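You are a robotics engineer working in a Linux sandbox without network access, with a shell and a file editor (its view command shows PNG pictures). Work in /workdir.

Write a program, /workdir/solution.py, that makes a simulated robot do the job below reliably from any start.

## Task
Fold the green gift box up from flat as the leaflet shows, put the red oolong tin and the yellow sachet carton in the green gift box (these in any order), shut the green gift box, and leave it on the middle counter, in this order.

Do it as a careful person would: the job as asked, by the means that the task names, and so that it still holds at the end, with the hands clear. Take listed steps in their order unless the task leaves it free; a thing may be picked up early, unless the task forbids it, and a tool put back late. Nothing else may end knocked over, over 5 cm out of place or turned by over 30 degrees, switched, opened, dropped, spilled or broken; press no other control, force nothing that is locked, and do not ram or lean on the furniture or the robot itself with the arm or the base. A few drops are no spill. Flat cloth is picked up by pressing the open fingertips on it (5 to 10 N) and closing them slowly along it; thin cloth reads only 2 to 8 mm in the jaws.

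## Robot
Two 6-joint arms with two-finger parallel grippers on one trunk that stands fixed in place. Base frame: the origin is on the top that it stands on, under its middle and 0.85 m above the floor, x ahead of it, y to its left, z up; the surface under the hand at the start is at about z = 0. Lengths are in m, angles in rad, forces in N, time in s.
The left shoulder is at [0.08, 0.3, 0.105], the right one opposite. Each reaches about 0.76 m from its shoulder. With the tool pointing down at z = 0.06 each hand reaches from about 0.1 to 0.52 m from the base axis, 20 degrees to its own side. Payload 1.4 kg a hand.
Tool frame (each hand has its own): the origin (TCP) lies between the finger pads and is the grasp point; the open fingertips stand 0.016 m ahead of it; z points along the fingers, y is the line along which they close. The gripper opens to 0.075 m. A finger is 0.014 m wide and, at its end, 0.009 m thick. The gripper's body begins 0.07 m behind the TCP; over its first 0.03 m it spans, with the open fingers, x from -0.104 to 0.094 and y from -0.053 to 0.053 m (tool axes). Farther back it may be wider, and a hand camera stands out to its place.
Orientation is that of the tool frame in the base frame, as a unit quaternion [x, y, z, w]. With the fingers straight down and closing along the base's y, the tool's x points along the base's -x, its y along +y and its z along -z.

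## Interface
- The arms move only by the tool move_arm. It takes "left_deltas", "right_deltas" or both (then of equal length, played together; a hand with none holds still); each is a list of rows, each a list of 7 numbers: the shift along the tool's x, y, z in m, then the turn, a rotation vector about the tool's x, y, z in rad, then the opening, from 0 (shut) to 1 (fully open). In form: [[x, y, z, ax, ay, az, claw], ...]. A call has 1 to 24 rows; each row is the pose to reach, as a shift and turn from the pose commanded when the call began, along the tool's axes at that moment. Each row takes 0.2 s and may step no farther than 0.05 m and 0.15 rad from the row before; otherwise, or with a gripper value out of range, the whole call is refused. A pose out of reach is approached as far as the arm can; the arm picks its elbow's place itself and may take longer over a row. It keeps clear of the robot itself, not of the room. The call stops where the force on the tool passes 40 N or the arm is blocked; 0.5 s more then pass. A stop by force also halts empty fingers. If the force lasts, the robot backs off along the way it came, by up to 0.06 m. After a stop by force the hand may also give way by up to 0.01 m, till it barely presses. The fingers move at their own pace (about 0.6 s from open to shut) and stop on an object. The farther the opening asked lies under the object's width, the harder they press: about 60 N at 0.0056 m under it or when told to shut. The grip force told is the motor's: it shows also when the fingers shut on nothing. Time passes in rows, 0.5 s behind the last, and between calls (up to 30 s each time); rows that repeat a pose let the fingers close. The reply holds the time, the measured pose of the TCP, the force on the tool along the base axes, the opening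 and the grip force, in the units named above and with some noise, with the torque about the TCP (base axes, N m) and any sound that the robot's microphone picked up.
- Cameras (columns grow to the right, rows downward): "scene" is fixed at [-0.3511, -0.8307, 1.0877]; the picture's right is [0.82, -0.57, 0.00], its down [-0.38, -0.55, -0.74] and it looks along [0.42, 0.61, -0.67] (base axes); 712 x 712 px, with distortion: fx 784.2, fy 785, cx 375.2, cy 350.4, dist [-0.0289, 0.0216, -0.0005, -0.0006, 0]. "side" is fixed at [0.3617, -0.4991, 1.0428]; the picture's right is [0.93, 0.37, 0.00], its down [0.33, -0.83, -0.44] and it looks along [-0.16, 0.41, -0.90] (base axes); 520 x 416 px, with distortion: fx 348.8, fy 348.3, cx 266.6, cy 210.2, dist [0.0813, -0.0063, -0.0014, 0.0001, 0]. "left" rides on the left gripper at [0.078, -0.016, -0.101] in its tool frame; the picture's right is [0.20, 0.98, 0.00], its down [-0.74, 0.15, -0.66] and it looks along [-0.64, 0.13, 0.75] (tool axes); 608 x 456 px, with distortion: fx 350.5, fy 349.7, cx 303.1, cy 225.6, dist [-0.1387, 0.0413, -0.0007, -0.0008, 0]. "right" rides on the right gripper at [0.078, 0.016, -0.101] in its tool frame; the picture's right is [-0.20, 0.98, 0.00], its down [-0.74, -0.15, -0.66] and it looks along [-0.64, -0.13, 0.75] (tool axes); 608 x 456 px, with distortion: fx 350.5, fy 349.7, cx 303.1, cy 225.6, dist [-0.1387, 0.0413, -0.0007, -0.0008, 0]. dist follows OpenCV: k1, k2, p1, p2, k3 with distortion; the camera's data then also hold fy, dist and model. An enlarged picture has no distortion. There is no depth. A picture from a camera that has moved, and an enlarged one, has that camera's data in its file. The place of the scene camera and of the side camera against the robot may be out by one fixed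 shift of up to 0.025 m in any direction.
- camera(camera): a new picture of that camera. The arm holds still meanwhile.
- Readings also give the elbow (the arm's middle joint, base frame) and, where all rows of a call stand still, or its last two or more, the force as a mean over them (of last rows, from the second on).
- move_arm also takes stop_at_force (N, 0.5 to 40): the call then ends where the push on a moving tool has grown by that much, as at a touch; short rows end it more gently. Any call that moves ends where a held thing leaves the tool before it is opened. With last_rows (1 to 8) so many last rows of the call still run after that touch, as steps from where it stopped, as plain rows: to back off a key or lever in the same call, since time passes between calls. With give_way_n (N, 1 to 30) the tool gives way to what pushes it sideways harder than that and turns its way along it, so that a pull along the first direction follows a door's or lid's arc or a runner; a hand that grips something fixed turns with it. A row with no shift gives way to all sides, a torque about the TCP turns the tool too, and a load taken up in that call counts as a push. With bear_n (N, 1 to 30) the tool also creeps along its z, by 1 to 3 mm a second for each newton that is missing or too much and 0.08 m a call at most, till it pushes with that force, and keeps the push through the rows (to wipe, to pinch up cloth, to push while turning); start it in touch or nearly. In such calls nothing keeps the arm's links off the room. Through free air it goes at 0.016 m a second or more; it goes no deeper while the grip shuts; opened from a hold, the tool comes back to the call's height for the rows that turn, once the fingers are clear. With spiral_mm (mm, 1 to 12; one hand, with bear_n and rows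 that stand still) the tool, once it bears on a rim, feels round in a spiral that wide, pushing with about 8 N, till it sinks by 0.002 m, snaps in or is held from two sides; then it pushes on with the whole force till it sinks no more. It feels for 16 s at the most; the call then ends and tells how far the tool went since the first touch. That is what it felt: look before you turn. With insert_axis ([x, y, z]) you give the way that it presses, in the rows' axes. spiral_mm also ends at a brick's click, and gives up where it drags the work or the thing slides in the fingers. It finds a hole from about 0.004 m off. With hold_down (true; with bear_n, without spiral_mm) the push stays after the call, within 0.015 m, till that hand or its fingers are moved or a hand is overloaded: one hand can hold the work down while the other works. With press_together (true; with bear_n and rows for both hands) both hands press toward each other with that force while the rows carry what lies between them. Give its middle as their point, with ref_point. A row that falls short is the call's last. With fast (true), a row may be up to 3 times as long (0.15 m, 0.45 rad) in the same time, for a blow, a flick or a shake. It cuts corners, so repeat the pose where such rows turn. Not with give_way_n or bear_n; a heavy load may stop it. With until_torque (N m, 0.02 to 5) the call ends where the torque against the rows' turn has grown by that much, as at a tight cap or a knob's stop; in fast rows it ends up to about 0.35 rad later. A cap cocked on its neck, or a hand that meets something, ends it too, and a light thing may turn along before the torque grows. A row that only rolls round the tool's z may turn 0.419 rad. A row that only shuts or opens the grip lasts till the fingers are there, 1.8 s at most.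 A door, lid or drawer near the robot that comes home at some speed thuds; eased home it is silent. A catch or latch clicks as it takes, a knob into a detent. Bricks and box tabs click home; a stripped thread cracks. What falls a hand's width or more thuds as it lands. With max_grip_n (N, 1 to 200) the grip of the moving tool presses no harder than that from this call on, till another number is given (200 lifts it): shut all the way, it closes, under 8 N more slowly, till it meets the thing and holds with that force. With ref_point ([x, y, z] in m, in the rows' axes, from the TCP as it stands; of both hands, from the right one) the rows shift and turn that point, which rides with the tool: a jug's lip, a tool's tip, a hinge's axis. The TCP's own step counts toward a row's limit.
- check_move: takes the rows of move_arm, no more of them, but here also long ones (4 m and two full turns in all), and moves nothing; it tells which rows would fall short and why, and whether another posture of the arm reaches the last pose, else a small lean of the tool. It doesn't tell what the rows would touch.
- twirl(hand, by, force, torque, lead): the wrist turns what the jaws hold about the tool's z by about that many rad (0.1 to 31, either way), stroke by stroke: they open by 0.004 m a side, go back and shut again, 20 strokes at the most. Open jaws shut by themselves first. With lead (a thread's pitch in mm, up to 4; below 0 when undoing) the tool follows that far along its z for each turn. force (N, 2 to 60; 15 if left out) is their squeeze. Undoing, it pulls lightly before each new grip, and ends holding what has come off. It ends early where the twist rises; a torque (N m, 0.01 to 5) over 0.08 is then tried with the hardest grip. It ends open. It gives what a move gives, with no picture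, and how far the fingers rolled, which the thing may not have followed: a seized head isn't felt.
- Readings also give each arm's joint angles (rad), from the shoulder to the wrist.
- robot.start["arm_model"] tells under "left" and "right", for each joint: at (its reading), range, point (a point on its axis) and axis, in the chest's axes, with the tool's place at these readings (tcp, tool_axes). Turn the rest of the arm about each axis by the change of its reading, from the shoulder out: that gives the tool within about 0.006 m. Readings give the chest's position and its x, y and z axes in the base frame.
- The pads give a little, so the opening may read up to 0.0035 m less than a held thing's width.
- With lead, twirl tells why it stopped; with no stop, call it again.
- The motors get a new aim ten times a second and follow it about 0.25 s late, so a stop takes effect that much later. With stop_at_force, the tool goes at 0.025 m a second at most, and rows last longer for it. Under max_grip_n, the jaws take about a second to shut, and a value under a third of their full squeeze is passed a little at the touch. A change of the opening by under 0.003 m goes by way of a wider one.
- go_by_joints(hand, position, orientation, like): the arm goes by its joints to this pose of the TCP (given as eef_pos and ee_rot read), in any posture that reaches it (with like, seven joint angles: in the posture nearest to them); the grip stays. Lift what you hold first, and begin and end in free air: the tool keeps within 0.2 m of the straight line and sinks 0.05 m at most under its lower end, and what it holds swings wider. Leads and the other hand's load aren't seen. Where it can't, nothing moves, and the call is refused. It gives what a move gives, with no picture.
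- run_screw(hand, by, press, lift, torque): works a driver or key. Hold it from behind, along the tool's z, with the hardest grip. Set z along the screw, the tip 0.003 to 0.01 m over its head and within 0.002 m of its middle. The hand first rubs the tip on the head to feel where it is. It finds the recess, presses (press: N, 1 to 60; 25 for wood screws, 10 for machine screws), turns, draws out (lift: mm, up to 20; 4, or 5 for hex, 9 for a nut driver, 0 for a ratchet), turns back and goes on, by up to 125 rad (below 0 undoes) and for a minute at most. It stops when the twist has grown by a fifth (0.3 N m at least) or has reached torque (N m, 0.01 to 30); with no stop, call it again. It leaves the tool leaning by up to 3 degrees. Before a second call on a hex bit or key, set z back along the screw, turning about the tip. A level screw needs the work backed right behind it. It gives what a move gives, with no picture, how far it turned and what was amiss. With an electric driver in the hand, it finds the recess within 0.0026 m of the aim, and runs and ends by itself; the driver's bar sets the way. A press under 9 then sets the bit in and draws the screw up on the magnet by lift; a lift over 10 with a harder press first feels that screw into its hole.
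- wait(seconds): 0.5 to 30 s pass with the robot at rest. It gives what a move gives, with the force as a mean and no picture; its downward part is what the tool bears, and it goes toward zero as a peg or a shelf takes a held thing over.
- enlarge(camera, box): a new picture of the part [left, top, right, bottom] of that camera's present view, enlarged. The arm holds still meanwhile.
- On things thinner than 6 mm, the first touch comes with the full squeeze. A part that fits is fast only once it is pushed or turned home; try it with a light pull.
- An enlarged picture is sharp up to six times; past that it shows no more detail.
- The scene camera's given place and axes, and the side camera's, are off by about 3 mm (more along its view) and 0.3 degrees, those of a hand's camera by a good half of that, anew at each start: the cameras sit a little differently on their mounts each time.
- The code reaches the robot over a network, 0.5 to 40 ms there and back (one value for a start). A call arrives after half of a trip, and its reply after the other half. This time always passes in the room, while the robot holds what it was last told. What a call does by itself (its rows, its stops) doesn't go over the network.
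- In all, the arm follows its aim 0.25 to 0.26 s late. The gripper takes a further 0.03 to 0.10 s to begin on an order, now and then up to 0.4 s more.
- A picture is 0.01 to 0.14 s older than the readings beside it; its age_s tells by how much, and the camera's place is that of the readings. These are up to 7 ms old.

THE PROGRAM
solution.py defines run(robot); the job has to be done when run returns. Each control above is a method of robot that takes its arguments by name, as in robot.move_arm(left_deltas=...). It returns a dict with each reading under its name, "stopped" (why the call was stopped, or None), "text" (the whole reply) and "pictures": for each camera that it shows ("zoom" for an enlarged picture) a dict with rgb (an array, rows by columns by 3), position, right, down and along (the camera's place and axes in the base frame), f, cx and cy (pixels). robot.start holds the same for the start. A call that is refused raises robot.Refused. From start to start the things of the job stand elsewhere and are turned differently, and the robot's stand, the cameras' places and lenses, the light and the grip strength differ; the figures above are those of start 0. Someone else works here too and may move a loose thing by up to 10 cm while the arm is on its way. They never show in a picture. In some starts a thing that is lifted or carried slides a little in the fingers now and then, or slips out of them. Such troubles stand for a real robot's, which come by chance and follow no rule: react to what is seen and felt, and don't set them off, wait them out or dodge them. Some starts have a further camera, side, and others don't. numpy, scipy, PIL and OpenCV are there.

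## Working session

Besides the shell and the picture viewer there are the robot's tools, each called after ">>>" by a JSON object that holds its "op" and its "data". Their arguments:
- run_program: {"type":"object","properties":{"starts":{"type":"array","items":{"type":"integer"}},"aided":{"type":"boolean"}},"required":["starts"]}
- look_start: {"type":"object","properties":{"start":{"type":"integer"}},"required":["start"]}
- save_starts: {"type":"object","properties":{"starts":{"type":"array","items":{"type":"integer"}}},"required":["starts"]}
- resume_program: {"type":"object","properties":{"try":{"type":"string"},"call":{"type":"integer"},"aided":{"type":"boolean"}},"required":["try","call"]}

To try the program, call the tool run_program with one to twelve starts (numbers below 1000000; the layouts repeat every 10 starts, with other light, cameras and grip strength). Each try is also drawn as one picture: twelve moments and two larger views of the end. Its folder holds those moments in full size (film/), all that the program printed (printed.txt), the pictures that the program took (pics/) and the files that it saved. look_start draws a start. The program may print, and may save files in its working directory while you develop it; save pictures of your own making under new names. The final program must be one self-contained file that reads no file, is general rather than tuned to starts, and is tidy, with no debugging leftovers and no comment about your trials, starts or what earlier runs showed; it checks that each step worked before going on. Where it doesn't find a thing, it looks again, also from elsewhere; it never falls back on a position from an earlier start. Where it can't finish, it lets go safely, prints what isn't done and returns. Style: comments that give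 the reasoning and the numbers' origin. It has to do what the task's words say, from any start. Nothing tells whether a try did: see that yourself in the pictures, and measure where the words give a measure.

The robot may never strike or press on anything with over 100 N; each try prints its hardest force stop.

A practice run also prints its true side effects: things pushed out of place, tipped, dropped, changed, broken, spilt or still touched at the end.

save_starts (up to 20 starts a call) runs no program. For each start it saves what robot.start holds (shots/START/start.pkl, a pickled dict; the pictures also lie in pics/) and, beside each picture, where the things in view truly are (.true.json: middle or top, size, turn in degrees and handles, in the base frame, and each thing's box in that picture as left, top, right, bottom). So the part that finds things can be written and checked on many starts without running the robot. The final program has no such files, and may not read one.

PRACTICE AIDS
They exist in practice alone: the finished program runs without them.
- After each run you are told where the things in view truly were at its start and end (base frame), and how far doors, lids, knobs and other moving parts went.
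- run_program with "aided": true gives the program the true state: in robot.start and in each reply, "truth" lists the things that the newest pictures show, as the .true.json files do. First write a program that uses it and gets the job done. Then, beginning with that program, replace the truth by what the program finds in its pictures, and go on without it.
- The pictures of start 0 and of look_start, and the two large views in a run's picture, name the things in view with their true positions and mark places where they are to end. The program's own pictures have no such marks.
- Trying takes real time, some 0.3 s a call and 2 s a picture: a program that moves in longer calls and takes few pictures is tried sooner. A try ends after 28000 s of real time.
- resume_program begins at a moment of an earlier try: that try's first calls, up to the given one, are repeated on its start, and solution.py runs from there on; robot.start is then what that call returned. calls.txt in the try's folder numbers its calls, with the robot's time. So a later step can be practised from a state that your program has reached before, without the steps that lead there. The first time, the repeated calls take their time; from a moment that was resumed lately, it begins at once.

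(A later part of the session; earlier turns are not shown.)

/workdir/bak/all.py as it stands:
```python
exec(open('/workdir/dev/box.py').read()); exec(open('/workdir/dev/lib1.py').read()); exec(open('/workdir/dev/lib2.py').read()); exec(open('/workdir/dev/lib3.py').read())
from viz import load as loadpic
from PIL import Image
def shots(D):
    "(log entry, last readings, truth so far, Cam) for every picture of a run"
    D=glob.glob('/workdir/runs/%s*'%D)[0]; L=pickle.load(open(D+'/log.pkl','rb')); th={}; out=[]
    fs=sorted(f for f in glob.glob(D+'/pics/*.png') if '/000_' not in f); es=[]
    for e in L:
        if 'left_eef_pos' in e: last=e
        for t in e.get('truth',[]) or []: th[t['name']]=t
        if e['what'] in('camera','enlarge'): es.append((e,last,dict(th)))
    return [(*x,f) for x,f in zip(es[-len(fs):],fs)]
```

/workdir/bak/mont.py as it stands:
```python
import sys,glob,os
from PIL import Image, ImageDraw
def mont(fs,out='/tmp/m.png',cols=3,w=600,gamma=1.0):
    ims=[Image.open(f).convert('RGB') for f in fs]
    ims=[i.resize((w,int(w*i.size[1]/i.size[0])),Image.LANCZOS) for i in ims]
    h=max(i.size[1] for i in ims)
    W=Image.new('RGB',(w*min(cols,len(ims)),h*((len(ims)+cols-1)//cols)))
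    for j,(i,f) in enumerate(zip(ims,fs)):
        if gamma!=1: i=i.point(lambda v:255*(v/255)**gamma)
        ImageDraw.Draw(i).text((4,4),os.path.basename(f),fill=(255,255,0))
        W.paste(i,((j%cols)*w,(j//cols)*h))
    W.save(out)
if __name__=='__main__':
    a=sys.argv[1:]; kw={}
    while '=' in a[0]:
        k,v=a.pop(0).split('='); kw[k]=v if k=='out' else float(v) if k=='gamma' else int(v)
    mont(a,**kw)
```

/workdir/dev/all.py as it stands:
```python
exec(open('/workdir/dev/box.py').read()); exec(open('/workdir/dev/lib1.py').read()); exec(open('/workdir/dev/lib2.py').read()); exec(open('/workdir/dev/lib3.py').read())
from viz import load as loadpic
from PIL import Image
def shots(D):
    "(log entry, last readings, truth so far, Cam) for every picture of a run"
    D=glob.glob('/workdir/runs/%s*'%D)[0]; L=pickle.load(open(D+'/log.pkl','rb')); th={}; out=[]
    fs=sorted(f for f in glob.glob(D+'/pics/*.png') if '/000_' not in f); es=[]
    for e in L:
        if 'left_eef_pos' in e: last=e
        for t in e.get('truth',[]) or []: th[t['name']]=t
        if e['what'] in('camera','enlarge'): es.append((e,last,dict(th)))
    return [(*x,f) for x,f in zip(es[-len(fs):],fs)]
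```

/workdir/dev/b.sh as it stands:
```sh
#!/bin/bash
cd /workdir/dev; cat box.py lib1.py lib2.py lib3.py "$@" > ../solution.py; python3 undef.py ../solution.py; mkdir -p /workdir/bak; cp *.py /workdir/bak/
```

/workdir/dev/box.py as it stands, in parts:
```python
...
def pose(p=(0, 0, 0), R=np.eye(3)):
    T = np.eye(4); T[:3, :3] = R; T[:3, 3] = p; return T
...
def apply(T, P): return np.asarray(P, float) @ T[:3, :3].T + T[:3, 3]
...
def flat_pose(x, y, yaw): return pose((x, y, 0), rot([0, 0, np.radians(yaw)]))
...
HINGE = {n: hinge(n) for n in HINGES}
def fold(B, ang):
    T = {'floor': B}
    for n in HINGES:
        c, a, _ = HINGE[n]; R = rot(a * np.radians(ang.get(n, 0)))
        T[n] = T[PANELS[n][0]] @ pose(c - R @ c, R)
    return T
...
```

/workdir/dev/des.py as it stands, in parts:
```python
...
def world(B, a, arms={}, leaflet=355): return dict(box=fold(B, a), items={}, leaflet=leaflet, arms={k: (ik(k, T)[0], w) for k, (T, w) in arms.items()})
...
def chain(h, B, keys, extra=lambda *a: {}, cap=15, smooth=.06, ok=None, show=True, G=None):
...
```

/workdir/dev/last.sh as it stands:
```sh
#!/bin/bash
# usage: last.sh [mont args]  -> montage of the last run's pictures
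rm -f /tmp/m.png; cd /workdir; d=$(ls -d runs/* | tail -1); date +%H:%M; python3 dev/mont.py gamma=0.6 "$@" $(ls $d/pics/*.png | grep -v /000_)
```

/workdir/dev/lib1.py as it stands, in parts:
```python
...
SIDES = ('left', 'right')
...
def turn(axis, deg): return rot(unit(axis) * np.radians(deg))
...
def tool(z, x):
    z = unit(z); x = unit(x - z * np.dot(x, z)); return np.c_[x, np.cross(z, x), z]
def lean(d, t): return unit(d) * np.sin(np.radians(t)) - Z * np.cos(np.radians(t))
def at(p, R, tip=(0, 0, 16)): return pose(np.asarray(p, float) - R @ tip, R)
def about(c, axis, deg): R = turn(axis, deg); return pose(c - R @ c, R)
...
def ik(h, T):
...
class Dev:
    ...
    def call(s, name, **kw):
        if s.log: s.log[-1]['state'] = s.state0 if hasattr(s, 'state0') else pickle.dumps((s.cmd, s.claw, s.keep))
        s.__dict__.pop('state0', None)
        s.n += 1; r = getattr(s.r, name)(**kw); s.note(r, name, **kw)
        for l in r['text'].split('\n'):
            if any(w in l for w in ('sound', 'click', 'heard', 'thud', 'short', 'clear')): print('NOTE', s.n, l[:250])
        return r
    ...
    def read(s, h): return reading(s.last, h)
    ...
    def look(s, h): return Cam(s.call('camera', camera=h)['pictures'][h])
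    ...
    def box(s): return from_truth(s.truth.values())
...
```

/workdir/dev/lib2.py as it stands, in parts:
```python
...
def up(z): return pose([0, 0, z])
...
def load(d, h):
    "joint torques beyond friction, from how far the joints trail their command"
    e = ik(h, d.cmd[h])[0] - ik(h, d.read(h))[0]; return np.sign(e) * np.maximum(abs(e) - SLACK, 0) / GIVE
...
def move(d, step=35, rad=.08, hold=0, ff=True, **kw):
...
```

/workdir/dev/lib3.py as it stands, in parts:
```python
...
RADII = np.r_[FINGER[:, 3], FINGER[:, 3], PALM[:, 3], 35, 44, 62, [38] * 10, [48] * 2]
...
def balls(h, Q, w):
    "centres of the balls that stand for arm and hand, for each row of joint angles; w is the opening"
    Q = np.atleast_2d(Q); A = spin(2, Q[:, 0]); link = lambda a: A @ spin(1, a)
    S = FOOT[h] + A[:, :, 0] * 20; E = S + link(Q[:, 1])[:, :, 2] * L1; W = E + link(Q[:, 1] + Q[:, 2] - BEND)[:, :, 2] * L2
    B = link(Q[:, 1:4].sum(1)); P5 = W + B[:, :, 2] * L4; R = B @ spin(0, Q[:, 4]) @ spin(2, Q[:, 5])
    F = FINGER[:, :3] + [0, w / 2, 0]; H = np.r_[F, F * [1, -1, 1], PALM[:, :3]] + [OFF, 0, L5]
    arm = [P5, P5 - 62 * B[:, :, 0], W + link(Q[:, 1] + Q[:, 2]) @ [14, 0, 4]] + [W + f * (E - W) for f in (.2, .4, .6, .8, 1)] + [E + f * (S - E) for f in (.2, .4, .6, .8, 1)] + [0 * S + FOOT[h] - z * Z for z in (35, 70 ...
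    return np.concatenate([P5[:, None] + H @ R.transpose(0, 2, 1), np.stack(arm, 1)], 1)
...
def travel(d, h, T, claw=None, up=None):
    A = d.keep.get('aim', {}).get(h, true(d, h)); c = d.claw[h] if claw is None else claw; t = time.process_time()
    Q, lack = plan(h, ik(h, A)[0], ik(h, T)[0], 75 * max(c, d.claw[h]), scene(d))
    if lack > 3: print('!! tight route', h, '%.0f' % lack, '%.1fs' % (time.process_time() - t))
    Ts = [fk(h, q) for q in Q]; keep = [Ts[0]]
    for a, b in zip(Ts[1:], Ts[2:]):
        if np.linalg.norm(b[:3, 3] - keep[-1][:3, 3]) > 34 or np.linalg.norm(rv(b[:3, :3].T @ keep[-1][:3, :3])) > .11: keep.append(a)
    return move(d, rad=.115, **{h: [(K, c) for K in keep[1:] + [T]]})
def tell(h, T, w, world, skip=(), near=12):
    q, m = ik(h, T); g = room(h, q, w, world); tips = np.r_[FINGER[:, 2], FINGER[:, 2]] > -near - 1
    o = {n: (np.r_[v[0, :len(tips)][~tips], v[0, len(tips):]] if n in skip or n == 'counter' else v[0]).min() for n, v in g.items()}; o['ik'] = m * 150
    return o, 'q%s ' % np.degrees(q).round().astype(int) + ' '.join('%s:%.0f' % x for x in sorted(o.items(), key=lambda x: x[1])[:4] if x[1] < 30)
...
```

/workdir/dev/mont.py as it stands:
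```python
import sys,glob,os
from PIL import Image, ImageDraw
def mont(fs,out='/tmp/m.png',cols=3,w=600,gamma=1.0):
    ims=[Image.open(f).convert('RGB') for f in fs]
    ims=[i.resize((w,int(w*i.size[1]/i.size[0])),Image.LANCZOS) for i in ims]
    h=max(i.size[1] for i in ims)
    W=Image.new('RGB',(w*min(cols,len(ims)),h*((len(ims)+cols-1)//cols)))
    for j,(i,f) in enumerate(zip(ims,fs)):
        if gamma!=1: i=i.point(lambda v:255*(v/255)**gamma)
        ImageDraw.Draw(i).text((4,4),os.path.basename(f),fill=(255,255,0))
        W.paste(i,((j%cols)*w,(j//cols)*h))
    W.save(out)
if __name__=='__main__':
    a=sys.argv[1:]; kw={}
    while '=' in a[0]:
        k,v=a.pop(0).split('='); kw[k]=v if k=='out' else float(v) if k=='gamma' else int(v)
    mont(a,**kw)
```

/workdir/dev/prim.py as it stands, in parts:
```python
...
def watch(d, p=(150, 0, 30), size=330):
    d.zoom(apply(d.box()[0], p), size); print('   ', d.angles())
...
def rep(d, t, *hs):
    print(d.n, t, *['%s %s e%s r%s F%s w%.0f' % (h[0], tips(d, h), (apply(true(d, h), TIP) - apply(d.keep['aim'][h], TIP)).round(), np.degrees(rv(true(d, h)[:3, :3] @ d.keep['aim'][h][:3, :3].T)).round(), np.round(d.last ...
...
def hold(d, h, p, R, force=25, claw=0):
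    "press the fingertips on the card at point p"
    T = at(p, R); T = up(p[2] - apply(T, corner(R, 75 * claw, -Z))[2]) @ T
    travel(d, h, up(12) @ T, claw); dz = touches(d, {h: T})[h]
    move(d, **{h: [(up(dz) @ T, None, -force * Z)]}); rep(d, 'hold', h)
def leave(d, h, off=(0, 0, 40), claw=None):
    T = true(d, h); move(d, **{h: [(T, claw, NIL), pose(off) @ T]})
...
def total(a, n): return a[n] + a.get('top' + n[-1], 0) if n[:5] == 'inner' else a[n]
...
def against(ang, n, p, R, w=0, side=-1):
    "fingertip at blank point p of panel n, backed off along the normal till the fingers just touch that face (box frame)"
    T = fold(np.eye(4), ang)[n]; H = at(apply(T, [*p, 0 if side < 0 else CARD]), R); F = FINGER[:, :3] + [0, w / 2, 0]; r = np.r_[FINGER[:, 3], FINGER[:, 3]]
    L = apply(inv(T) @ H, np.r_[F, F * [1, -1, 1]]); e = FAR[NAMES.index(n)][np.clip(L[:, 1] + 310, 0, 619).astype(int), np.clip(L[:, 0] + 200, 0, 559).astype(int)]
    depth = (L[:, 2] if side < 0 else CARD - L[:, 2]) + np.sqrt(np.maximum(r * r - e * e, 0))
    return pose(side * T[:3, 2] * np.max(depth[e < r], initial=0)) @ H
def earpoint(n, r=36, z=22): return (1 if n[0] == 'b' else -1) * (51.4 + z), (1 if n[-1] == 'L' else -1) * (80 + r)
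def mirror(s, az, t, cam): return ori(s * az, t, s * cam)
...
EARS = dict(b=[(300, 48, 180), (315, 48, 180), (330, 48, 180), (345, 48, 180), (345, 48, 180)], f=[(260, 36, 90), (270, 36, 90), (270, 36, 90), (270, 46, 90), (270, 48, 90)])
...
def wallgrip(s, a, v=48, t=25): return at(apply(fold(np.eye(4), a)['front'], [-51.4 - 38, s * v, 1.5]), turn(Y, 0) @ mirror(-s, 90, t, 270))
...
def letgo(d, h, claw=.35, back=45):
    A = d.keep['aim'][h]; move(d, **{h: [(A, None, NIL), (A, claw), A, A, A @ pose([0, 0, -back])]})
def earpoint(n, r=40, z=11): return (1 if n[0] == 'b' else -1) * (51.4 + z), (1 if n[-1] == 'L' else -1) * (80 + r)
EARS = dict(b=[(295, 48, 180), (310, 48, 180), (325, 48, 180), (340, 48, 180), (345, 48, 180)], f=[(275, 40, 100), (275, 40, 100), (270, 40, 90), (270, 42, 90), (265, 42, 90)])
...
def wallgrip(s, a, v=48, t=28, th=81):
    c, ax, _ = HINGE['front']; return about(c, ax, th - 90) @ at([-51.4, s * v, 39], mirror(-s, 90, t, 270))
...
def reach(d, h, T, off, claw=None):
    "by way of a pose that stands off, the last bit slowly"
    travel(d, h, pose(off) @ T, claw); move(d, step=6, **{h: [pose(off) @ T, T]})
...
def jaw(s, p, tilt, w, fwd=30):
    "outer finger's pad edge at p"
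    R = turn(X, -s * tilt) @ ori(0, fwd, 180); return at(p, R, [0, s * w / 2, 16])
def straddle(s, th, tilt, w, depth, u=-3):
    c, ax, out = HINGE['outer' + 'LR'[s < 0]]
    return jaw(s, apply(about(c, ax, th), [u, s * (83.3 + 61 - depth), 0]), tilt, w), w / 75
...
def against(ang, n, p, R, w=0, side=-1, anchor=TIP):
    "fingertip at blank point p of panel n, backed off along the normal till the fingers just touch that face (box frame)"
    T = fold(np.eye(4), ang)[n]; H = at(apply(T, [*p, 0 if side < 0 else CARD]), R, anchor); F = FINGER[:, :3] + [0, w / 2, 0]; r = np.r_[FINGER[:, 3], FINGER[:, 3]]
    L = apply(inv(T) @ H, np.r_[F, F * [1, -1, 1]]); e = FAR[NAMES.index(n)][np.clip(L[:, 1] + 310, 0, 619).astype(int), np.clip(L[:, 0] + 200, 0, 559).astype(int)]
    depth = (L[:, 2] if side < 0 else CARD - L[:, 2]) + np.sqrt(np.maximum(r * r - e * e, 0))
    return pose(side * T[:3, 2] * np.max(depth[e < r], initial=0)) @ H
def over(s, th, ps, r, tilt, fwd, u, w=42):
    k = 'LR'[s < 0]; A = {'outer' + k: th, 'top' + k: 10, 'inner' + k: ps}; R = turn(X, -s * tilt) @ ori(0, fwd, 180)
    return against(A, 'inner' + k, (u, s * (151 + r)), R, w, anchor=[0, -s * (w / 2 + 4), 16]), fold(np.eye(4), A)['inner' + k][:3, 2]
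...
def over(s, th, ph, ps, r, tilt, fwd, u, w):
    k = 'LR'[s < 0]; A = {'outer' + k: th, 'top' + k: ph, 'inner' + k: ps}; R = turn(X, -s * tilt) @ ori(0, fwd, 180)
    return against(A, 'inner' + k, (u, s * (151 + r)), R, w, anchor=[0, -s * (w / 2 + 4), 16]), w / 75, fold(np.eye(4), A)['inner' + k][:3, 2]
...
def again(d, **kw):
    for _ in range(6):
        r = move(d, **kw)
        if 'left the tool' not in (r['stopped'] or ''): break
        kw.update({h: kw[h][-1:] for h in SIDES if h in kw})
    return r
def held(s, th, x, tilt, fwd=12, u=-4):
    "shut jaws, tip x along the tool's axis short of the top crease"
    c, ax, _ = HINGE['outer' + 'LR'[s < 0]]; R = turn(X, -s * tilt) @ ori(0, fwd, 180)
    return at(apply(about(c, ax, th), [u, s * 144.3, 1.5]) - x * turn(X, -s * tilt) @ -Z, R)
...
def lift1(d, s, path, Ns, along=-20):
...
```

```bash
cd /workdir/dev
python3 - <<'E'
import pickle
L=pickle.load(open('/workdir/runs/066_start9/log.pkl','rb'))
for e in L[-4:]:
    print(e['n'],e['what'],[(t['name'][15:],t.get('now')) for t in e.get('truth',[]) if 'wall' in t['name'] or 'lid' in t['name']])
E
./last.sh
```

```text
145 wait [('right wall top', 1.0), ('back wall', 148.6), ('right inner wall', 0.8), ('right outer wall', -0.0), ('right lid wing', -2.9), ('left lid wing', 0.2), ('left outer wall', 0.0), ('lid', 1.3)]
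146 move_arm [('right wall top', 1.0), ('left lid wing', 0.2), ('right inner wall', 0.8), ('right outer wall', -1.3), ('right lid wing', -2.9), ('left wall top', 0.1), ('left outer wall', 0.3), ('left inner wall', -0.0)]
147 wait [('right wall top', 1.0), ('left lid wing', 0.2), ('right inner wall', 0.8), ('right outer wall', -1.3), ('right lid wing', -2.9), ('left wall top', 0.1), ('left outer wall', 0.3), ('left inner wall', -0.0)]
148 enlarge [('right wall top', 1.0), ('left lid wing', 0.2), ('right inner wall', 0.8), ('right outer wall', -1.3), ('right lid wing', -2.9), ('left wall top', 0.1), ('left outer wall', 0.3), ('left inner wall', -0.0)]
14:11
```

View /tmp/m.png

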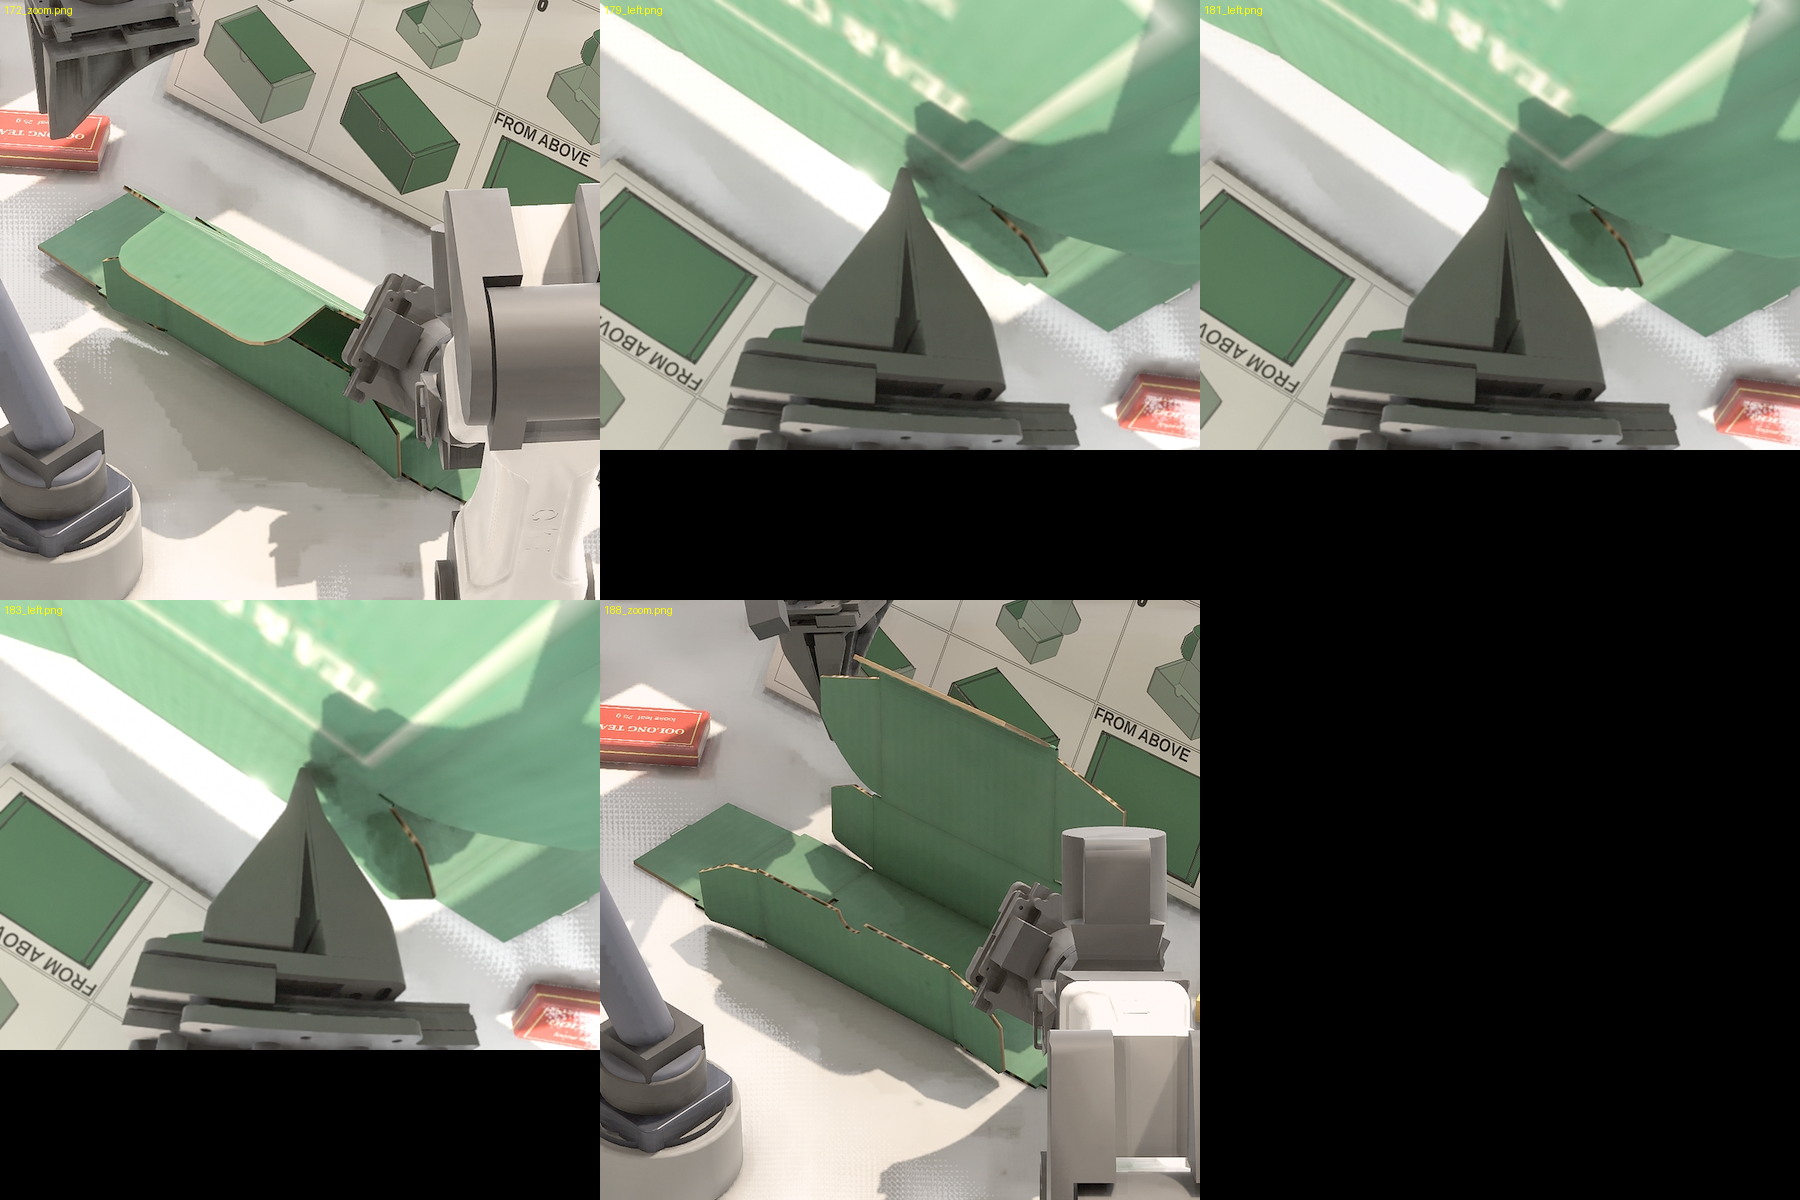

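```bash
cd /workdir/dev; cat >> prim.py <<'E'
def wallhold(d, h, to=None, force=10, t=38):
    s = 1 if h == 'left' else -1; B, a = d.box(); G = B @ wallgrip(s, a, 48, t, a['front'])
    travel(d, h, G @ pose([0, 0, -35]), .35); move(d, step=12, **{h: [G]}); move(d, hold=4, **{h: [(G, 0)]})
    G = (B if to is None else to) @ wallgrip(s, a, 48, t, 89); again(d, step=12, rad=.04, hold=1, **{h: [(G, None, -2 * Z), (G, None, -force * Z)]}); d.look(h); rep(d, 'wall', h); watch(d, (0, 0, 50), 380)
def ear(d, n, top=135, wait=5):
    s = 1 if n[-1] == 'L' else -1; h = SIDES[s < 0]; B, a = d.box(); K = np.array(EARS[n[0]])
    def P(th): return B @ against({**a, n: th, 'back': 87, 'front': 88}, n, earpoint(n), mirror(s, *[np.interp(th, [0, 45, 90, 120, 150], k) for k in K.T]))
    def F(th): return 1.5 * fold(B, {**a, n: th})[n][:3, 2]
    reach(d, h, pose(-6 * F(a[n]) + 3 * Z) @ P(a[n]), [0, 10 * s, 18], 0)
    for x, y in ((a[n], 60), (60, top)):
        move(d, step=10, **{h: [(P(t), None, F(t)) for t in np.linspace(x, y, 7)]}); d.look(h); rep(d, n + str(y), h)
    d.call('wait', seconds=wait)
    move(d, step=12, **{h: [(P(t), None, NIL) for t in np.linspace(top, 78, 6)] + [pose([0, 40 * s, 30]) @ P(78)]}); watch(d, (0, 0, 50), 380)
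def raiseside(d, s, TH=90):
    k = 'LR'[s < 0]; h = SIDES[s < 0]; n = 'inner' + k; B, a = d.box(); O = s * B[:3, 1]; t0 = total(a, n)
    def end(th): return apply(fold(np.eye(4), {'top' + k: th}) [n], [-22, s * 209.5, 0])
    drop = np.clip(end(t0)[2] - 2.5, 0, 13)
    def P(th, o=0, z=0, F=0):
        p = end(th) + [0, s * o, z - drop]; w = np.clip(abs(p[1]) - 132, 18, 75)
        return B @ jaw(s, p, 3, w, np.interp(th, [35, 88], [0, 12])), w / 75, -F * O
    T, c, _ = P(t0, 7); reach(d, h, T, [0, 0, 22], c); move(d, step=3, **{h: [P(t0), P(t0, F=4)]}); rep(d, 'pre', h)
    move(d, step=5, **{h: [P(t, F=np.interp(t, [25, 60, 88], [4, 2.5, 1])) for t in np.linspace(t0, 88, 9)[1:]]}); d.look(h); rep(d, 'p2', h)
    def U(th): return B @ held(s, th, 38, 8 * th / TH, u=-10 + 6 * th / TH)
    move(d, step=6, **{h: [(U(0), .2, NIL)]}); again(d, hold=3, **{h: [(U(0), 0)]}); rep(d, 'pinch', h)
    again(d, step=7, hold=2, **{h: [(U(t), None, 1.5 * B[:3, :3] @ turn(X, s * t) @ Z) for t in np.linspace(0, TH, 9)[1:]]}); d.look(h); rep(d, 'up', h)
    d.call('wait', seconds=5)
    again(d, step=8, **{h: [(U(t), None, NIL) for t in (80, 68, 55)]}); G = U(55)
    move(d, step=8, **{h: [(G, .1), (pose([0, 0, 8]) @ G, .6), (pose([0, 5 * s, 45]) @ G, .7)]}); d.look(h); rep(d, 'rest', h); watch(d, (0, 80 * s, 50), 250)
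def roll5(d, s, free=None):
    k = 'LR'[s < 0]; h = SIDES[s < 0]; n = 'inner' + k; B, a = d.box()
    def V(*x, F=1.5): T, c, m = over(s, *x); return B @ T, c, F * B[:3, :3] @ m
    def W(*x, F=0): T, c = straddle(s, *x); return B @ T, c, -s * F * B[:3, 1]
    x0 = (a['outer' + k], a['top' + k], a[n], 26, 36, 20, -5, 44); T, c, _ = V(*x0); reach(d, h, pose([0, 7 * s, 0]) @ T, [0, 12 * s, 8], c); rep(d, 'under', h)
    move(d, step=7, **{h: [V(*x0), V(70, 45, 5, 26, 36, 26, -3, 44), V(90, 55, 8, 26, 36, 30, -2, 44)]}); d.look(h); rep(d, 'over', h)
    move(d, step=6, **{h: [V(90, 75, 10, 26, 34, 30, -2, 42, F=2.5), V(90, 92, 12, 26, 30, 30, -2, 40, F=3)]}); d.look(h); rep(d, 'over', h)
    if free: free()
    for x in ((20, 36, 22), (8, 30, 30), (0, 22, 34), (0, 14, 36), (0, 9, 38), (0, 3, 38)):
        r = again(d, step=6, hold=3, **{h: [W(90, *x)]}); d.look(h); rep(d, 'roll g%.0f' % d.last[h + '_finger_force'], h)
    G = W(90, 0, 9, 38)[0]
    again(d, hold=5, **{h: [(G, .3)]}); rep(d, 'loose', h); again(d, hold=5, **{h: [(G, .8)]}); rep(d, 'open', h)
    move(d, hold=1, **{h: [(up(60) @ G, .8)]}); d.call('wait', seconds=3); d.look(h); rep(d, 'away', h); watch(d, (0, 0, 50), 380)
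def flaphold(d, s):
    h = SIDES[s > 0]; B = d.box()[0]; hold(d, h, apply(B, [-10, s * 106, 3]), B[:3, :3] @ mirror(-s, 298, 36, 168), force=22)
E
cat > t.py <<'E'
from des import *
B=flat_pose(242,-35,0); s=1
a=dict(back=88,bearL=-13,fearL=-11,fearR=-11,bearR=-13,front=88,tuck=50,wingR=-5,topL=19)
def gap(TL,wl,TR,wr):
    ql,qr=ik('left',TL)[0],ik('right',TR)[0]
    P,Q=balls('left',ql,wl)[0],balls('right',qr,wr)[0]
    return round((np.linalg.norm(P[:,None]-Q[None],axis=2)-RADII[:,None]-RADII[None]-8).min())
Ts=[]; W=world(B,a,{},400)
for n in ('bearL','fearL'):
    K=np.array(EARS[n[0]])
    for th in (-13,90,135):
        Ts.append(B@against({**a,n:th},n,earpoint(n),mirror(s,*[np.interp(th,[0,45,90,120,150],k) for k in K.T]))); print(n,th,tell('left',Ts[-1],0,world(B,{**a,n:th},{},400),(n,),25)[1])
Ts+=[B@held(s,90,38,8),B@straddle(s,90,20,38,24)[0],B@straddle(s,90,0,10,38)[0]]
for T in Ts[-3:]: print(tell('left',T,10,W,(),25)[1])
for t in (28,38,45):
    TR=B@wallgrip(-1,a,48,t,89); print(t,[gap(T,10,TR,3) for T in Ts],tell('right',TR,3,W,('front',),25)[1])
for o in ((298,36,168),(298,36,180),(304,38,175),(292,36,180)):
  for u in (-10,-18):
    TR=B@at([u,106,3],mirror(-1,*o)); print(o,u,tell('right',TR,0,W,('outerL','floor'),25)[1],[gap(B@at([-20,vv,z],tool(lean(-Y,-3),-X)),0,TR,0) for vv,z in ((218,0),(195,50))])
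E
python3 t.py
```

```text
bearL -13 q[-23  -3 150  -8  20 -70] bearL:7 wingL:14 innerL:14 outerL:22
bearL 90 q[-37 -15 160  -8  13 -80] outerL:6 floor:8 innerL:14 topL:26
bearL 135 q[-39  -6 156 -14  15 -89] wingL:3 floor:5 innerL:6 outerL:15
fearL -13 q[-67 -33 157  25 -18 -88] fearL:19 body:21 outerL:21
fearL 90 q[-45 -19 155  10   3 -91] outerL:7 floor:9 fearL:17 innerL:27
fearL 135 q[ -45  -11  152    6   11 -102] floor:6 fearL:9 front:10 innerL:14
q[-50  -1 107  60  -4 -51] tuck:-2 lid:13 wingL:18
q[-59 -12 136  24 -16 -59] tuck:-2 wingL:13 lid:16 front:25
q[-64   3 123  40 -27 -60] tuck:7 wingL:12 lid:12 front:16
28 [100, 85, 53, 99, 62, 32, 47, 37, -16] q[ 53 -18 137  37 -16 -34] fearR:12 front:15 tuck:17
38 [118, 103, 71, 120, 81, 52, 68, 57, 13] q[ 48 -25 145  29 -24 -36] fearR:6 front:11 tuck:21
45 [131, 115, 83, 135, 93, 64, 84, 70, 25] q[ 43 -29 150  24 -31 -38] fearR:3 front:8 tuck:29
(298, 36, 168) -10 q[ 60  11 126   7  -1  48] tuck:-29 lid:-15 wingL:-4 back:8 [36, 20]
(298, 36, 168) -18 q[ 61  10 127   7   0  49] tuck:-21 lid:-10 wingL:4 front:4 [40, 23]
(298, 36, 180) -10 q[ 59  10 128   6  -2  60] tuck:-35 lid:-15 wingL:-8 back:1 [48, 27]
(298, 36, 180) -18 q[ 60   9 129   6  -1  61] tuck:-26 lid:-7 front:-1 wingL:-0 [52, 31]
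(304, 38, 175) -10 q[ 62   9 129   4   3  55] tuck:-18 lid:-8 wingL:3 front:4 [45, 33]
(304, 38, 175) -18 q[ 63   8 130   4   4  56] tuck:-9 front:-4 lid:-0 fearL:1 [49, 33]
(292, 36, 180) -10 q[ 57  11 128   6  -6  59] tuck:-44 lid:-15 wingL:-15 back:-6 [47, 25]
(292, 36, 180) -18 q[ 58  10 129   6  -6  60] tuck:-39 lid:-13 wingL:-7 back:-1 [50, 29]
```

```bash
cd /workdir/dev; cat > t.py <<'E'
from des import *
B=flat_pose(242,-35,0); s=1
a=dict(back=88,bearL=-13,fearL=-11,fearR=-11,bearR=-13,front=88,tuck=50,wingR=-5,topL=19)
L=B@at([-20,195,50],tool(lean(-Y,-3),-X))
for p in ([-10,100,3],[0,100,3],[-20,100,3]):
  chain('right',B,[('h',world(B,a,{'left':(L,0)},400),lambda R:at(p,R),0,{'outerL':30,'floor':30,'topL':30})],extra=lambda h,B,Ts,lab:{'counter':np.full(len(Ts),99.)},cap=40)
W=world(B,a,{},400)
for f in (12,20,30): print(f,tell('left',B@held(s,90,38,8,f),3,W,(),25)[1])
for f in (30,36,42):
  for x in ((36,44,10),(20,36,22),(0,10,38)):
    c, ax, out = HINGE['outerL']; T=B@jaw(s, apply(about(c, ax, 90), [2, s * (83.3 + 61 - x[2]), 0]), x[0], x[1],f); print(f,x,tell('left',T,x[1],W,(),25)[1])
E
python3 t.py
```

```text
  h [ 45  36 195] tip [-10. 100.   3.] q [ 66.  10. 125.  11.  12.  47.] lid:1 front:2 fearL:2 tuck:7
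  h [ 30  36 180] tip [  0. 100.   3.] q [ 68.  13. 121.  16.  21.  62.] front:-1 lid:7 fearL:10 wingL:11
  h [ 30  24 180] tip [-20. 100.   3.] q [ 67.  17. 110.  33.  14.  64.] other arm:-2 front:0 fearL:3 lid:7
12 q[-50  -1 107  60  -4 -51] tuck:-2 lid:14 wingL:18
20 q[-55  -5 112  55 -12 -54] tuck:5 lid:22 wingL:28
30 q[-61 -10 118  50 -22 -58] tuck:13
30 (36, 44, 10) q[-51 -23 146  11  -4 -59] wingL:14 tuck:20 lid:21
30 (20, 36, 22) q[-58 -12 135  24 -15 -58] tuck:-4 wingL:8 lid:8
30 (0, 10, 38) q[-63   3 122  40 -26 -59] tuck:2 lid:7 wingL:7 floor:18
36 (36, 44, 10) q[-56 -25 149   8 -13 -62] wingL:24 tuck:24 lid:30
36 (20, 36, 22) q[-62 -13 138  20 -23 -61] tuck:2 wingL:19 lid:19 fearL:26
36 (0, 10, 38) q[-66   1 126  37 -33 -61] tuck:15 front:15 lid:18 wingL:18
42 (36, 44, 10) q[-61 -26 152   4 -22 -65] fearL:26 tuck:29
42 (20, 36, 22) q[-66 -14 141  17 -30 -63] tuck:10 fearL:21 front:26 body:29
42 (0, 10, 38) q[-70   1 129  33 -39 -63] front:8 fearL:12 floor:17 outerL:17
```

```bash
cd /workdir/dev; python3 - <<'E'
s=open('prim.py').read()
s=s.replace("hold(d, h, apply(B, [-10, s * 106, 3]), B[:3, :3] @ mirror(-s, 298, 36, 168), force=22)","hold(d, h, apply(B, [-10, s * 101, 3]), B[:3, :3] @ mirror(s, 45, 36, 195), force=22)")
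s=s.replace("def U(th): return B @ held(s, th, 38, 8 * th / TH, u=-10 + 6 * th / TH)","def U(th): return B @ held(s, th, 38, 8 * th / TH, 20, u=-8)")
s=s.replace("np.interp(th, [35, 88], [0, 12])), w / 75, -F * O\n    T, c, _ = P(t0, 7); reach(d, h, T, [0, 0, 22], c); move(d, step=3, **{h: [P(t0), P(t0, F=4)]})","np.interp(th, [35, 88], [0, 20])), w / 75, -F * O\n    T, c, _ = P(t0, 7); reach(d, h, T, [0, 0, 22], c); move(d, step=3, **{h: [P(t0), P(t0, F=4)]})")
s=s.replace("26, 36, 26, -3, 44), V(90, 55, 8, 26, 36, 30, -2, 44)]","26, 36, 30, 0, 44), V(90, 55, 8, 26, 36, 38, 6, 44)]").replace("26, 34, 30, -2, 42, F=2.5), V(90, 92, 12, 26, 30, 30, -2, 40, F=3)","26, 34, 40, 8, 42, F=2.5), V(90, 92, 12, 26, 30, 40, 8, 40, F=3)")
s+='''def straddle(s, th, tilt, w, depth, u=8, fwd=40):
    c, ax, out = HINGE['outer' + 'LR'[s < 0]]
    return jaw(s, apply(about(c, ax, th), [u, s * (83.3 + 61 - depth), 0]), tilt, w, fwd), w / 75
'''
open('prim.py','w').write(s)
E
cat > e33.py <<'E'
FROM = ('066_start9', 148)
def job(d):
    d.truth['green gift box back wall']['now'] = 89
    wallhold(d, 'right', flat_pose(242, -35, 0), 2); letgo(d, 'right'); flaphold(d, 1)
    lift1(d, 1, [(0, t) for t in (12, 24, 36, 50)], [7, 5, 5, 4]); leave(d, 'right', (-8, -8, 15))
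    wallhold(d, 'right'); ear(d, 'bearL'); ear(d, 'fearL'); raiseside(d, 1); roll5(d, 1)
E
./b.sh prim.py e33.py
```

```text
built
```

>>> {"op": "resume_program", "data": {"try": "066_start9", "call": 148, "aided": true}}

```text
start 9: the program ran to its end; ended at 482 s after 96 calls; force stops 0; side effects: gift box front is still touched; picture: runs/067_start9/film.png
truly, at the start (base frame, m): green gift box middle [0.133, 0.069, 0.002], turned -102.0 degrees; red oolong tin middle [0.289, 0.321, 0.009], turned 114.0 degrees; green gift box inside top [0.137, 0.068, 0.003], turned -102.0 degrees; yellow sachet carton middle [0.372, -0.156, 0.009], turned 23.0 degrees; middle counter top [0.23, 0.02, 0.0], turned -90.0 degrees; gift box leaflet middle [0.504, 0.117, 0.133], turned -90.0 degrees; green gift box left lid wing middle [0.311, 0.128, 0.002], turned to 0.0 degrees (shut 90.0, open 0.0); green gift box left back ear middle [0.233, 0.153, 0.002], turned to 0.0 degrees (shut 90.0, open 0.0); green gift box left inner wall middle [0.17, 0.246, 0.002], turned to -0.0 degrees (shut 90.0, open 0.0); green gift box left wall top middle [0.163, 0.213, 0.002], turned to -0.0 degrees (shut 90.0, open 0.0); green gift box left outer wall middle [0.156, 0.18, 0.002], turned to -0.0 degrees (shut 90.0, open 0.0); green gift box right lid wing middle [0.273, -0.057, 0.002], turned to 0.0 degrees (shut 90.0, open 0.0); green gift box tuck flap middle [0.367, 0.02, 0.002], turned to -0.0 degrees (shut 90.0, open 0.0); green gift box lid middle [0.292, 0.035, 0.002], turned to -0.0 degrees (shut 90.0, open 0.0); green gift box back wall middle [0.213, 0.052, 0.002], turned to -0.0 degrees (shut 90.0, open 0.0); green gift box right back ear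 middle [0.191, -0.048, 0.002], turned to 0.0 degrees (shut 90.0, open 0.0)
truly, at the end (base frame, m): green gift box middle [0.248, -0.033, 0.002], turned -91.0 degrees; red oolong tin middle [0.299, 0.338, 0.009], turned 126.0 degrees; green gift box inside top [0.252, -0.033, 0.004], turned -91.0 degrees; yellow sachet carton middle [0.372, -0.156, 0.009], turned 23.0 degrees; middle counter top [0.23, 0.02, 0.0], turned -90.0 degrees; green gift box left inner wall middle [0.25, 0.06, 0.066], turned to 71.2 degrees (shut 90.0, open 0.0); green gift box right front ear middle [0.19, -0.134, 0.032], turned to -10.6 degrees (shut 90.0, open 0.0); green gift box left wall top middle [0.25, 0.088, 0.053], turned to 38.8 degrees (shut 90.0, open 0.0); green gift box front wall middle [0.196, -0.032, 0.032], turned to 89.0 degrees (shut 90.0, open 0.0); green gift box left front ear middle [0.22, 0.049, 0.031], turned to 85.5 degrees (shut 90.0, open 0.0); green gift box left outer wall middle [0.25, 0.069, 0.026], turned to 51.5 degrees (shut 90.0, open 0.0); green gift box left back ear middle [0.285, 0.048, 0.035], turned to 84.6 degrees (shut 90.0, open 0.0); green gift box left lid wing middle [0.324, 0.06, 0.11], turned to -1.0 degrees (shut 90.0, open 0.0); green gift box right outer wall middle [0.245, -0.147, 0.002], turned to -1.1 degrees (shut 90.0, open 0.0); green gift box right wall top middle [0.245, -0.181, 0.002], turned to 0.8 degrees (shut 90.0, open 0.0); green gift box lid middle [0.322, -0.034, 0.111], turned to -0.4 degrees (shut 90.0, open 0.0)
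truly, parts that move: green gift box left lid wing turns from 90 (shut) to 0 (open) degrees: 0 at the start, -1.1 to 0.2 on the way, -1 at the end; green gift box left back ear turns from 90 (shut) to 0 (open) degrees: 0 at the start, -32.1 to 146.7 on the way, 84.6 at the end; green gift box left inner wall turns from 90 (shut) to 0 (open) degrees: -0 at the start, -7.4 to 123 on the way, 71.2 at the end; green gift box left wall top turns from 90 (shut) to 0 (open) degrees: -0 at the start, -0 to 73.9 on the way, 38.8 at the end; green gift box left outer wall turns from 90 (shut) to 0 (open) degrees: -0 at the start, -0.2 to 90.5 on the way, 51.5 at the end; green gift box right lid wing turns from 90 (shut) to 0 (open) degrees: 0 at the start, -5.4 to 0 on the way, -5.3 at the end; green gift box tuck flap turns from 90 (shut) to 0 (open) degrees: -0 at the start, -0 to 49.7 on the way, 44.1 at the end; green gift box lid turns from 90 (shut) to 0 (open) degrees: -0 at the start, -0.6 to 0.8 on the way, -0.4 at the end
  10.9] e[ 2. -1. -0.] r[-0. -1.  0.] F[-1.  5. -2.] w75 [247. -33.   2.] -1 t0 | back=73
208 p2 l [-19.1 138.6  54.1] e[ 2. -2. -0.] r[-0. -1. -0.] F[ 5. -1.  1.] w18 [246. -33.   2.] -1 t0 | innerL=13 outerL=14 topL=61
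210 pinch l [ -7.1 146.2  40.1] e[1. 1. 1.] r[ 0. -0.  0.] F[ 0. -1.  1.] w2 [247. -33.   2.] -1 t0 | outerL=10 topL=68
212 up l [-7.2 86.7 99.7] e[-0.  1. -0.] r[ 1. -0.  0.] F[-3.  6. -8.] w2 [246. -29.   6.] -1 t3 | bearL=88 fearL=89 front=90 innerL=-7 outerL=86 outerR=3 topL=1
216 rest l [ -7.5 126.4 133.7] e[-0.  3. -1.] r[0. 0. 0.] F[-1. -1. -4.] w52 [246. -29.   6.] -1 t3 | bearL=86 fearL=85 innerL=1 outerL=47 topL=20
    [246. -29.   6.] -1 t3 | 
220 under l [ -0.3 169.8  58.7] e[ 1. -1. -1.] r[ 0. -0. -0.] F[-1.  1.  2.] w44 [245. -30.   6.] 0 t3 | back=76
222 over l [-3.3 87.  64.2] e[-2.  2. -3.] r[ 1.  0. -0.] F[-1.  4.  6.] w44 [250. -36.   3.] -3 t1 | bearL=94 fearL=90 innerL=7 outerL=90 outerR=1 topL=59
224 over l [ 2.8 74.4 51. ] e[-1. -2.  2.] r[-0.  0. -0.] F[-1.  3.  1.] w40 [249. -35.   3.] -2 t1 | bearL=92 innerL=39 outerL=88 topL=74
226 roll g1 l [ 4.3 71.8 48.9] e[ 1. -2.  2.] r[-0. -0. -0.] F[-2.  3.  1.] w36 [249. -35.   2.] -2 t1 | innerL=50 topL=72
228 roll g0 l [ 6.4 73.2 39.3] e[ 0. -4.  5.] r[-1. -1.  0.] F[-0.  4. -1.] w30 [248. -36.   2.] -1 t0 | bearL=89 innerL=78 topL=67
230 roll g1 l [ 7.4 75.7 33.1] e[ 1. -5.  5.] r[-1. -1. -0.] F[0. 4. 0.] w22 [248. -36.   2.] -1 t0 | innerL=97 topL=63
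STOP 231 stopped in row 4 (left hand): the held thing left the tool; the commanded pose is now the measured one
233 roll g1 l [ 7.1 79.  28.7] e[ 1. -5.  2.] r[-1. -1. -0.] F[ 0. -1.  3.] w14 [248. -35.   2.] -1 t0 | back=78 innerL=118 outerL=90 topL=54
STOP 234 stopped in row 4 (left hand): the held thing left the tool; the commanded pose is now the measured one
236 roll g7 l [ 8.4 80.8 27.3] e[ 2. -4.  3.] r[-1. -1. -0.] F[-0.  0.  2.] w10 [248. -34.   2.] -1 t0 | innerL=121 outerR=-1 topL=56
238 roll g53 l [ 7.4 82.8 27. ] e[ 4. -6.  2.] r[-1. -1. -0.] F[ -1. -10.   3.] w8 [249. -34.   2.] -2 t1 | 
239 loose l [ 5.8 80.4 25.5] e[-0. -4.  1.] r[-1. -0. -0.] F[ 0.  3. -2.] w22 [248. -33.   2.] -1 t0 | innerL=117 topL=53
240 open l [ 5.3 83.2 25. ] e[-1. -1.  0.] r[-0.  0.  0.] F[ 0. -0.  2.] w60 [248. -33.   2.] -1 t0 | innerL=101 outerL=88 topL=51
243 away l [ 5.8 88.4 85. ] e[-0.  4.  0.] r[1. 0. 0.] F[-1. -0. -2.] w60 [248. -33.   2.] -1 t0 | bearL=85 fearL=86 innerL=71 outerL=52 topL=39
    [248. -33.   2.] -1 t0 |
```

```bash
cd /workdir; cut -c1-190 runs/067_start9/printed.txt | head -40
```

```text
!! tight route right 12 9.4s
153 wall r [-54.8 -45.8  38.7] e[-1.  0. -0.] r[-0. -0. -0.] F[3. 4. 2.] w2 [244. -37.   2.] 0 t0 | back=87 bearL=-14 bearR=-14 fearL=-11 fearR=-11 front=89 outerR=-2 tuck=50 wingR=-5
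    [244. -37.   2.] 0 t0 | 
158 touch right -4.1 F6
159 hold r [ -9.4 101.2   2.7] e[ 2.  1. -2.] r[-0. -1.  0.] F[ 2.  1. 18.] w0 [245. -36.   2.] 0 t0 | front=85
161 seen l [ 1.1 -1.8  3.2] [1.3 1.5 0.9] 0.29 126
162 touch left 1.2 F24
163 pre l [-20.9 220.   -0.8] e[0. 1. 0.] r[ 0. -0. -0.] F[-4. 10.  3.] w0 [245. -36.   2.] 0 t0 | 
166 (0, 12) l [-20.4 217.   12.7] e[ 1. -1.  0.] r[-0. -1. -0.] F[ 0.  6. -4.] w0 [245. -36.   2.] 0 t0 | innerL=6 topL=7
167 (0, 24) l [-20.9 212.2  26.5] e[ 0. -2.  1.] r[-1. -1. -0.] F[ 1.  5. -3.] w0 [245. -36.   2.] 0 t1 | innerL=13 topL=13
168 (0, 36) l [-20.9 204.3  39.2] e[ 0. -3.  2.] r[-1. -0. -0.] F[-2.  7. -1.] w0 [245. -36.   2.] 0 t1 | innerL=14 topL=25
169 (0, 50) l [-21.2 192.9  50.6] e[-0. -4.  1.] r[-1.  0. -0.] F[-3.  6. -2.] w0 [245. -36.   2.] 0 t1 | topL=39
172 rest l [-23.  230.4  53.4] e[-2.  3.  2.] r[0. 1. 0.] F[-4.  2. -1.] w0 [245. -36.   2.] 0 t1 | innerL=1 topL=19
!! tight route right 27 8.0s
181 wall r [-54.  -56.   38.8] e[ 3. -1. -0.] r[-0. -1. -1.] F[-0.  2.  5.] w2 [250. -30.   2.] -1 t1 | back=76 front=88 tuck=44
    [250. -30.   2.] -1 t1 | 
187 bearL60 l [ 19.5 107.9  14.2] e[-5. -0.  0.] r[-0.  0. -1.] F[ 6.  1. -1.] w0 [248. -30.   3.] -1 t1 | bearL=57
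189 bearL135 l [25.9 60.2 15.3] e[4. 2. 1.] r[ 0. -1.  0.] F[-2.  6.  1.] w0 [247. -32.   2.] -1 t0 | back=81 bearL=146
    [247. -32.   2.] -1 t0 | back=78 bearL=85
197 fearL60 l [-22.9 106.9  13.6] e[-2. -0.  0.] r[ 0.  0. -0.] F[-5.  3. -3.] w0 [247. -32.   2.] -1 t0 | fearL=64 outerR=-0
199 fearL135 l [-16.7  55.8  14.9] e[ 0. -3.  1.] r[-0. -1. -1.] F[-2.  5.  0.] w0 [247. -32.   2.] -1 t0 | bearL=95 fearL=134
    [247. -32.   2.] -1 t0 | bearL=85 fearL=79
206 pre l [-20.4 169.3  10.9] e[ 2. -1. -0.] r[-0. -1.  0.] F[-1.  5. -2.] w75 [247. -33.   2.] -1 t0 | back=73
208 p2 l [-19.1 138.6  54.1] e[ 2. -2. -0.] r[-0. -1. -0.] F[ 5. -1.  1.] w18 [246. -33.   2.] -1 t0 | innerL=13 outerL=14 topL=61
210 pinch l [ -7.1 146.2  40.1] e[1. 1. 1.] r[ 0. -0.  0.] F[ 0. -1.  1.] w2 [247. -33.   2.] -1 t0 | outerL=10 topL=68
212 up l [-7.2 86.7 99.7] e[-0.  1. -0.] r[ 1. -0.  0.] F[-3.  6. -8.] w2 [246. -29.   6.] -1 t3 | bearL=88 fearL=89 front=90 innerL=-7 outerL=86 outerR=3 topL=1
216 rest l [ -7.5 126.4 133.7] e[-0.  3. -1.] r[0. 0. 0.] F[-1. -1. -4.] w52 [246. -29.   6.] -1 t3 | bearL=86 fearL=85 innerL=1 outerL=47 topL=20
    [246. -29.   6.] -1 t3 | 
220 under l [ -0.3 169.8  58.7] e[ 1. -1. -1.] r[ 0. -0. -0.] F[-1.  1.  2.] w44 [245. -30.   6.] 0 t3 | back=76
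222 over l [-3.3 87.  64.2] e[-2.  2. -3.] r[ 1.  0. -0.] F[-1.  4.  6.] w44 [250. -36.   3.] -3 t1 | bearL=94 fearL=90 innerL=7 outerL=90 outerR=1 topL=59
224 over l [ 2.8 74.4 51. ] e[-1. -2.  2.] r[-0.  0. -0.] F[-1.  3.  1.] w40 [249. -35.   3.] -2 t1 | bearL=92 innerL=39 outerL=88 topL=74
226 roll g1 l [ 4.3 71.8 48.9] e[ 1. -2.  2.] r[-0. -0. -0.] F[-2.  3.  1.] w36 [249. -35.   2.] -2 t1 | innerL=50 topL=72
228 roll g0 l [ 6.4 73.2 39.3] e[ 0. -4.  5.] r[-1. -1.  0.] F[-0.  4. -1.] w30 [248. -36.   2.] -1 t0 | bearL=89 innerL=78 topL=67
230 roll g1 l [ 7.4 75.7 33.1] e[ 1. -5.  5.] r[-1. -1. -0.] F[0. 4. 0.] w22 [248. -36.   2.] -1 t0 | innerL=97 topL=63
STOP 231 stopped in row 4 (left hand): the held thing left the tool; the commanded pose is now the measured one
233 roll g1 l [ 7.1 79.  28.7] e[ 1. -5.  2.] r[-1. -1. -0.] F[ 0. -1.  3.] w14 [248. -35.   2.] -1 t0 | back=78 innerL=118 outerL=90 topL=54
STOP 234 stopped in row 4 (left hand): the held thing left the tool; the commanded pose is now the measured one
236 roll g7 l [ 8.4 80.8 27.3] e[ 2. -4.  3.] r[-1. -1. -0.] F[-0.  0.  2.] w10 [248. -34.   2.] -1 t0 | innerL=121 outerR=-1 topL=56
238 roll g53 l [ 7.4 82.8 27. ] e[ 4. -6.  2.] r[-1. -1. -0.] F[ -1. -10.   3.] w8 [249. -34.   2.] -2 t1 | 
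239 loose l [ 5.8 80.4 25.5] e[-0. -4.  1.] r[-1. -0. -0.] F[ 0.  3. -2.] w22 [248. -33.   2.] -1 t0 | innerL=117 topL=53
```

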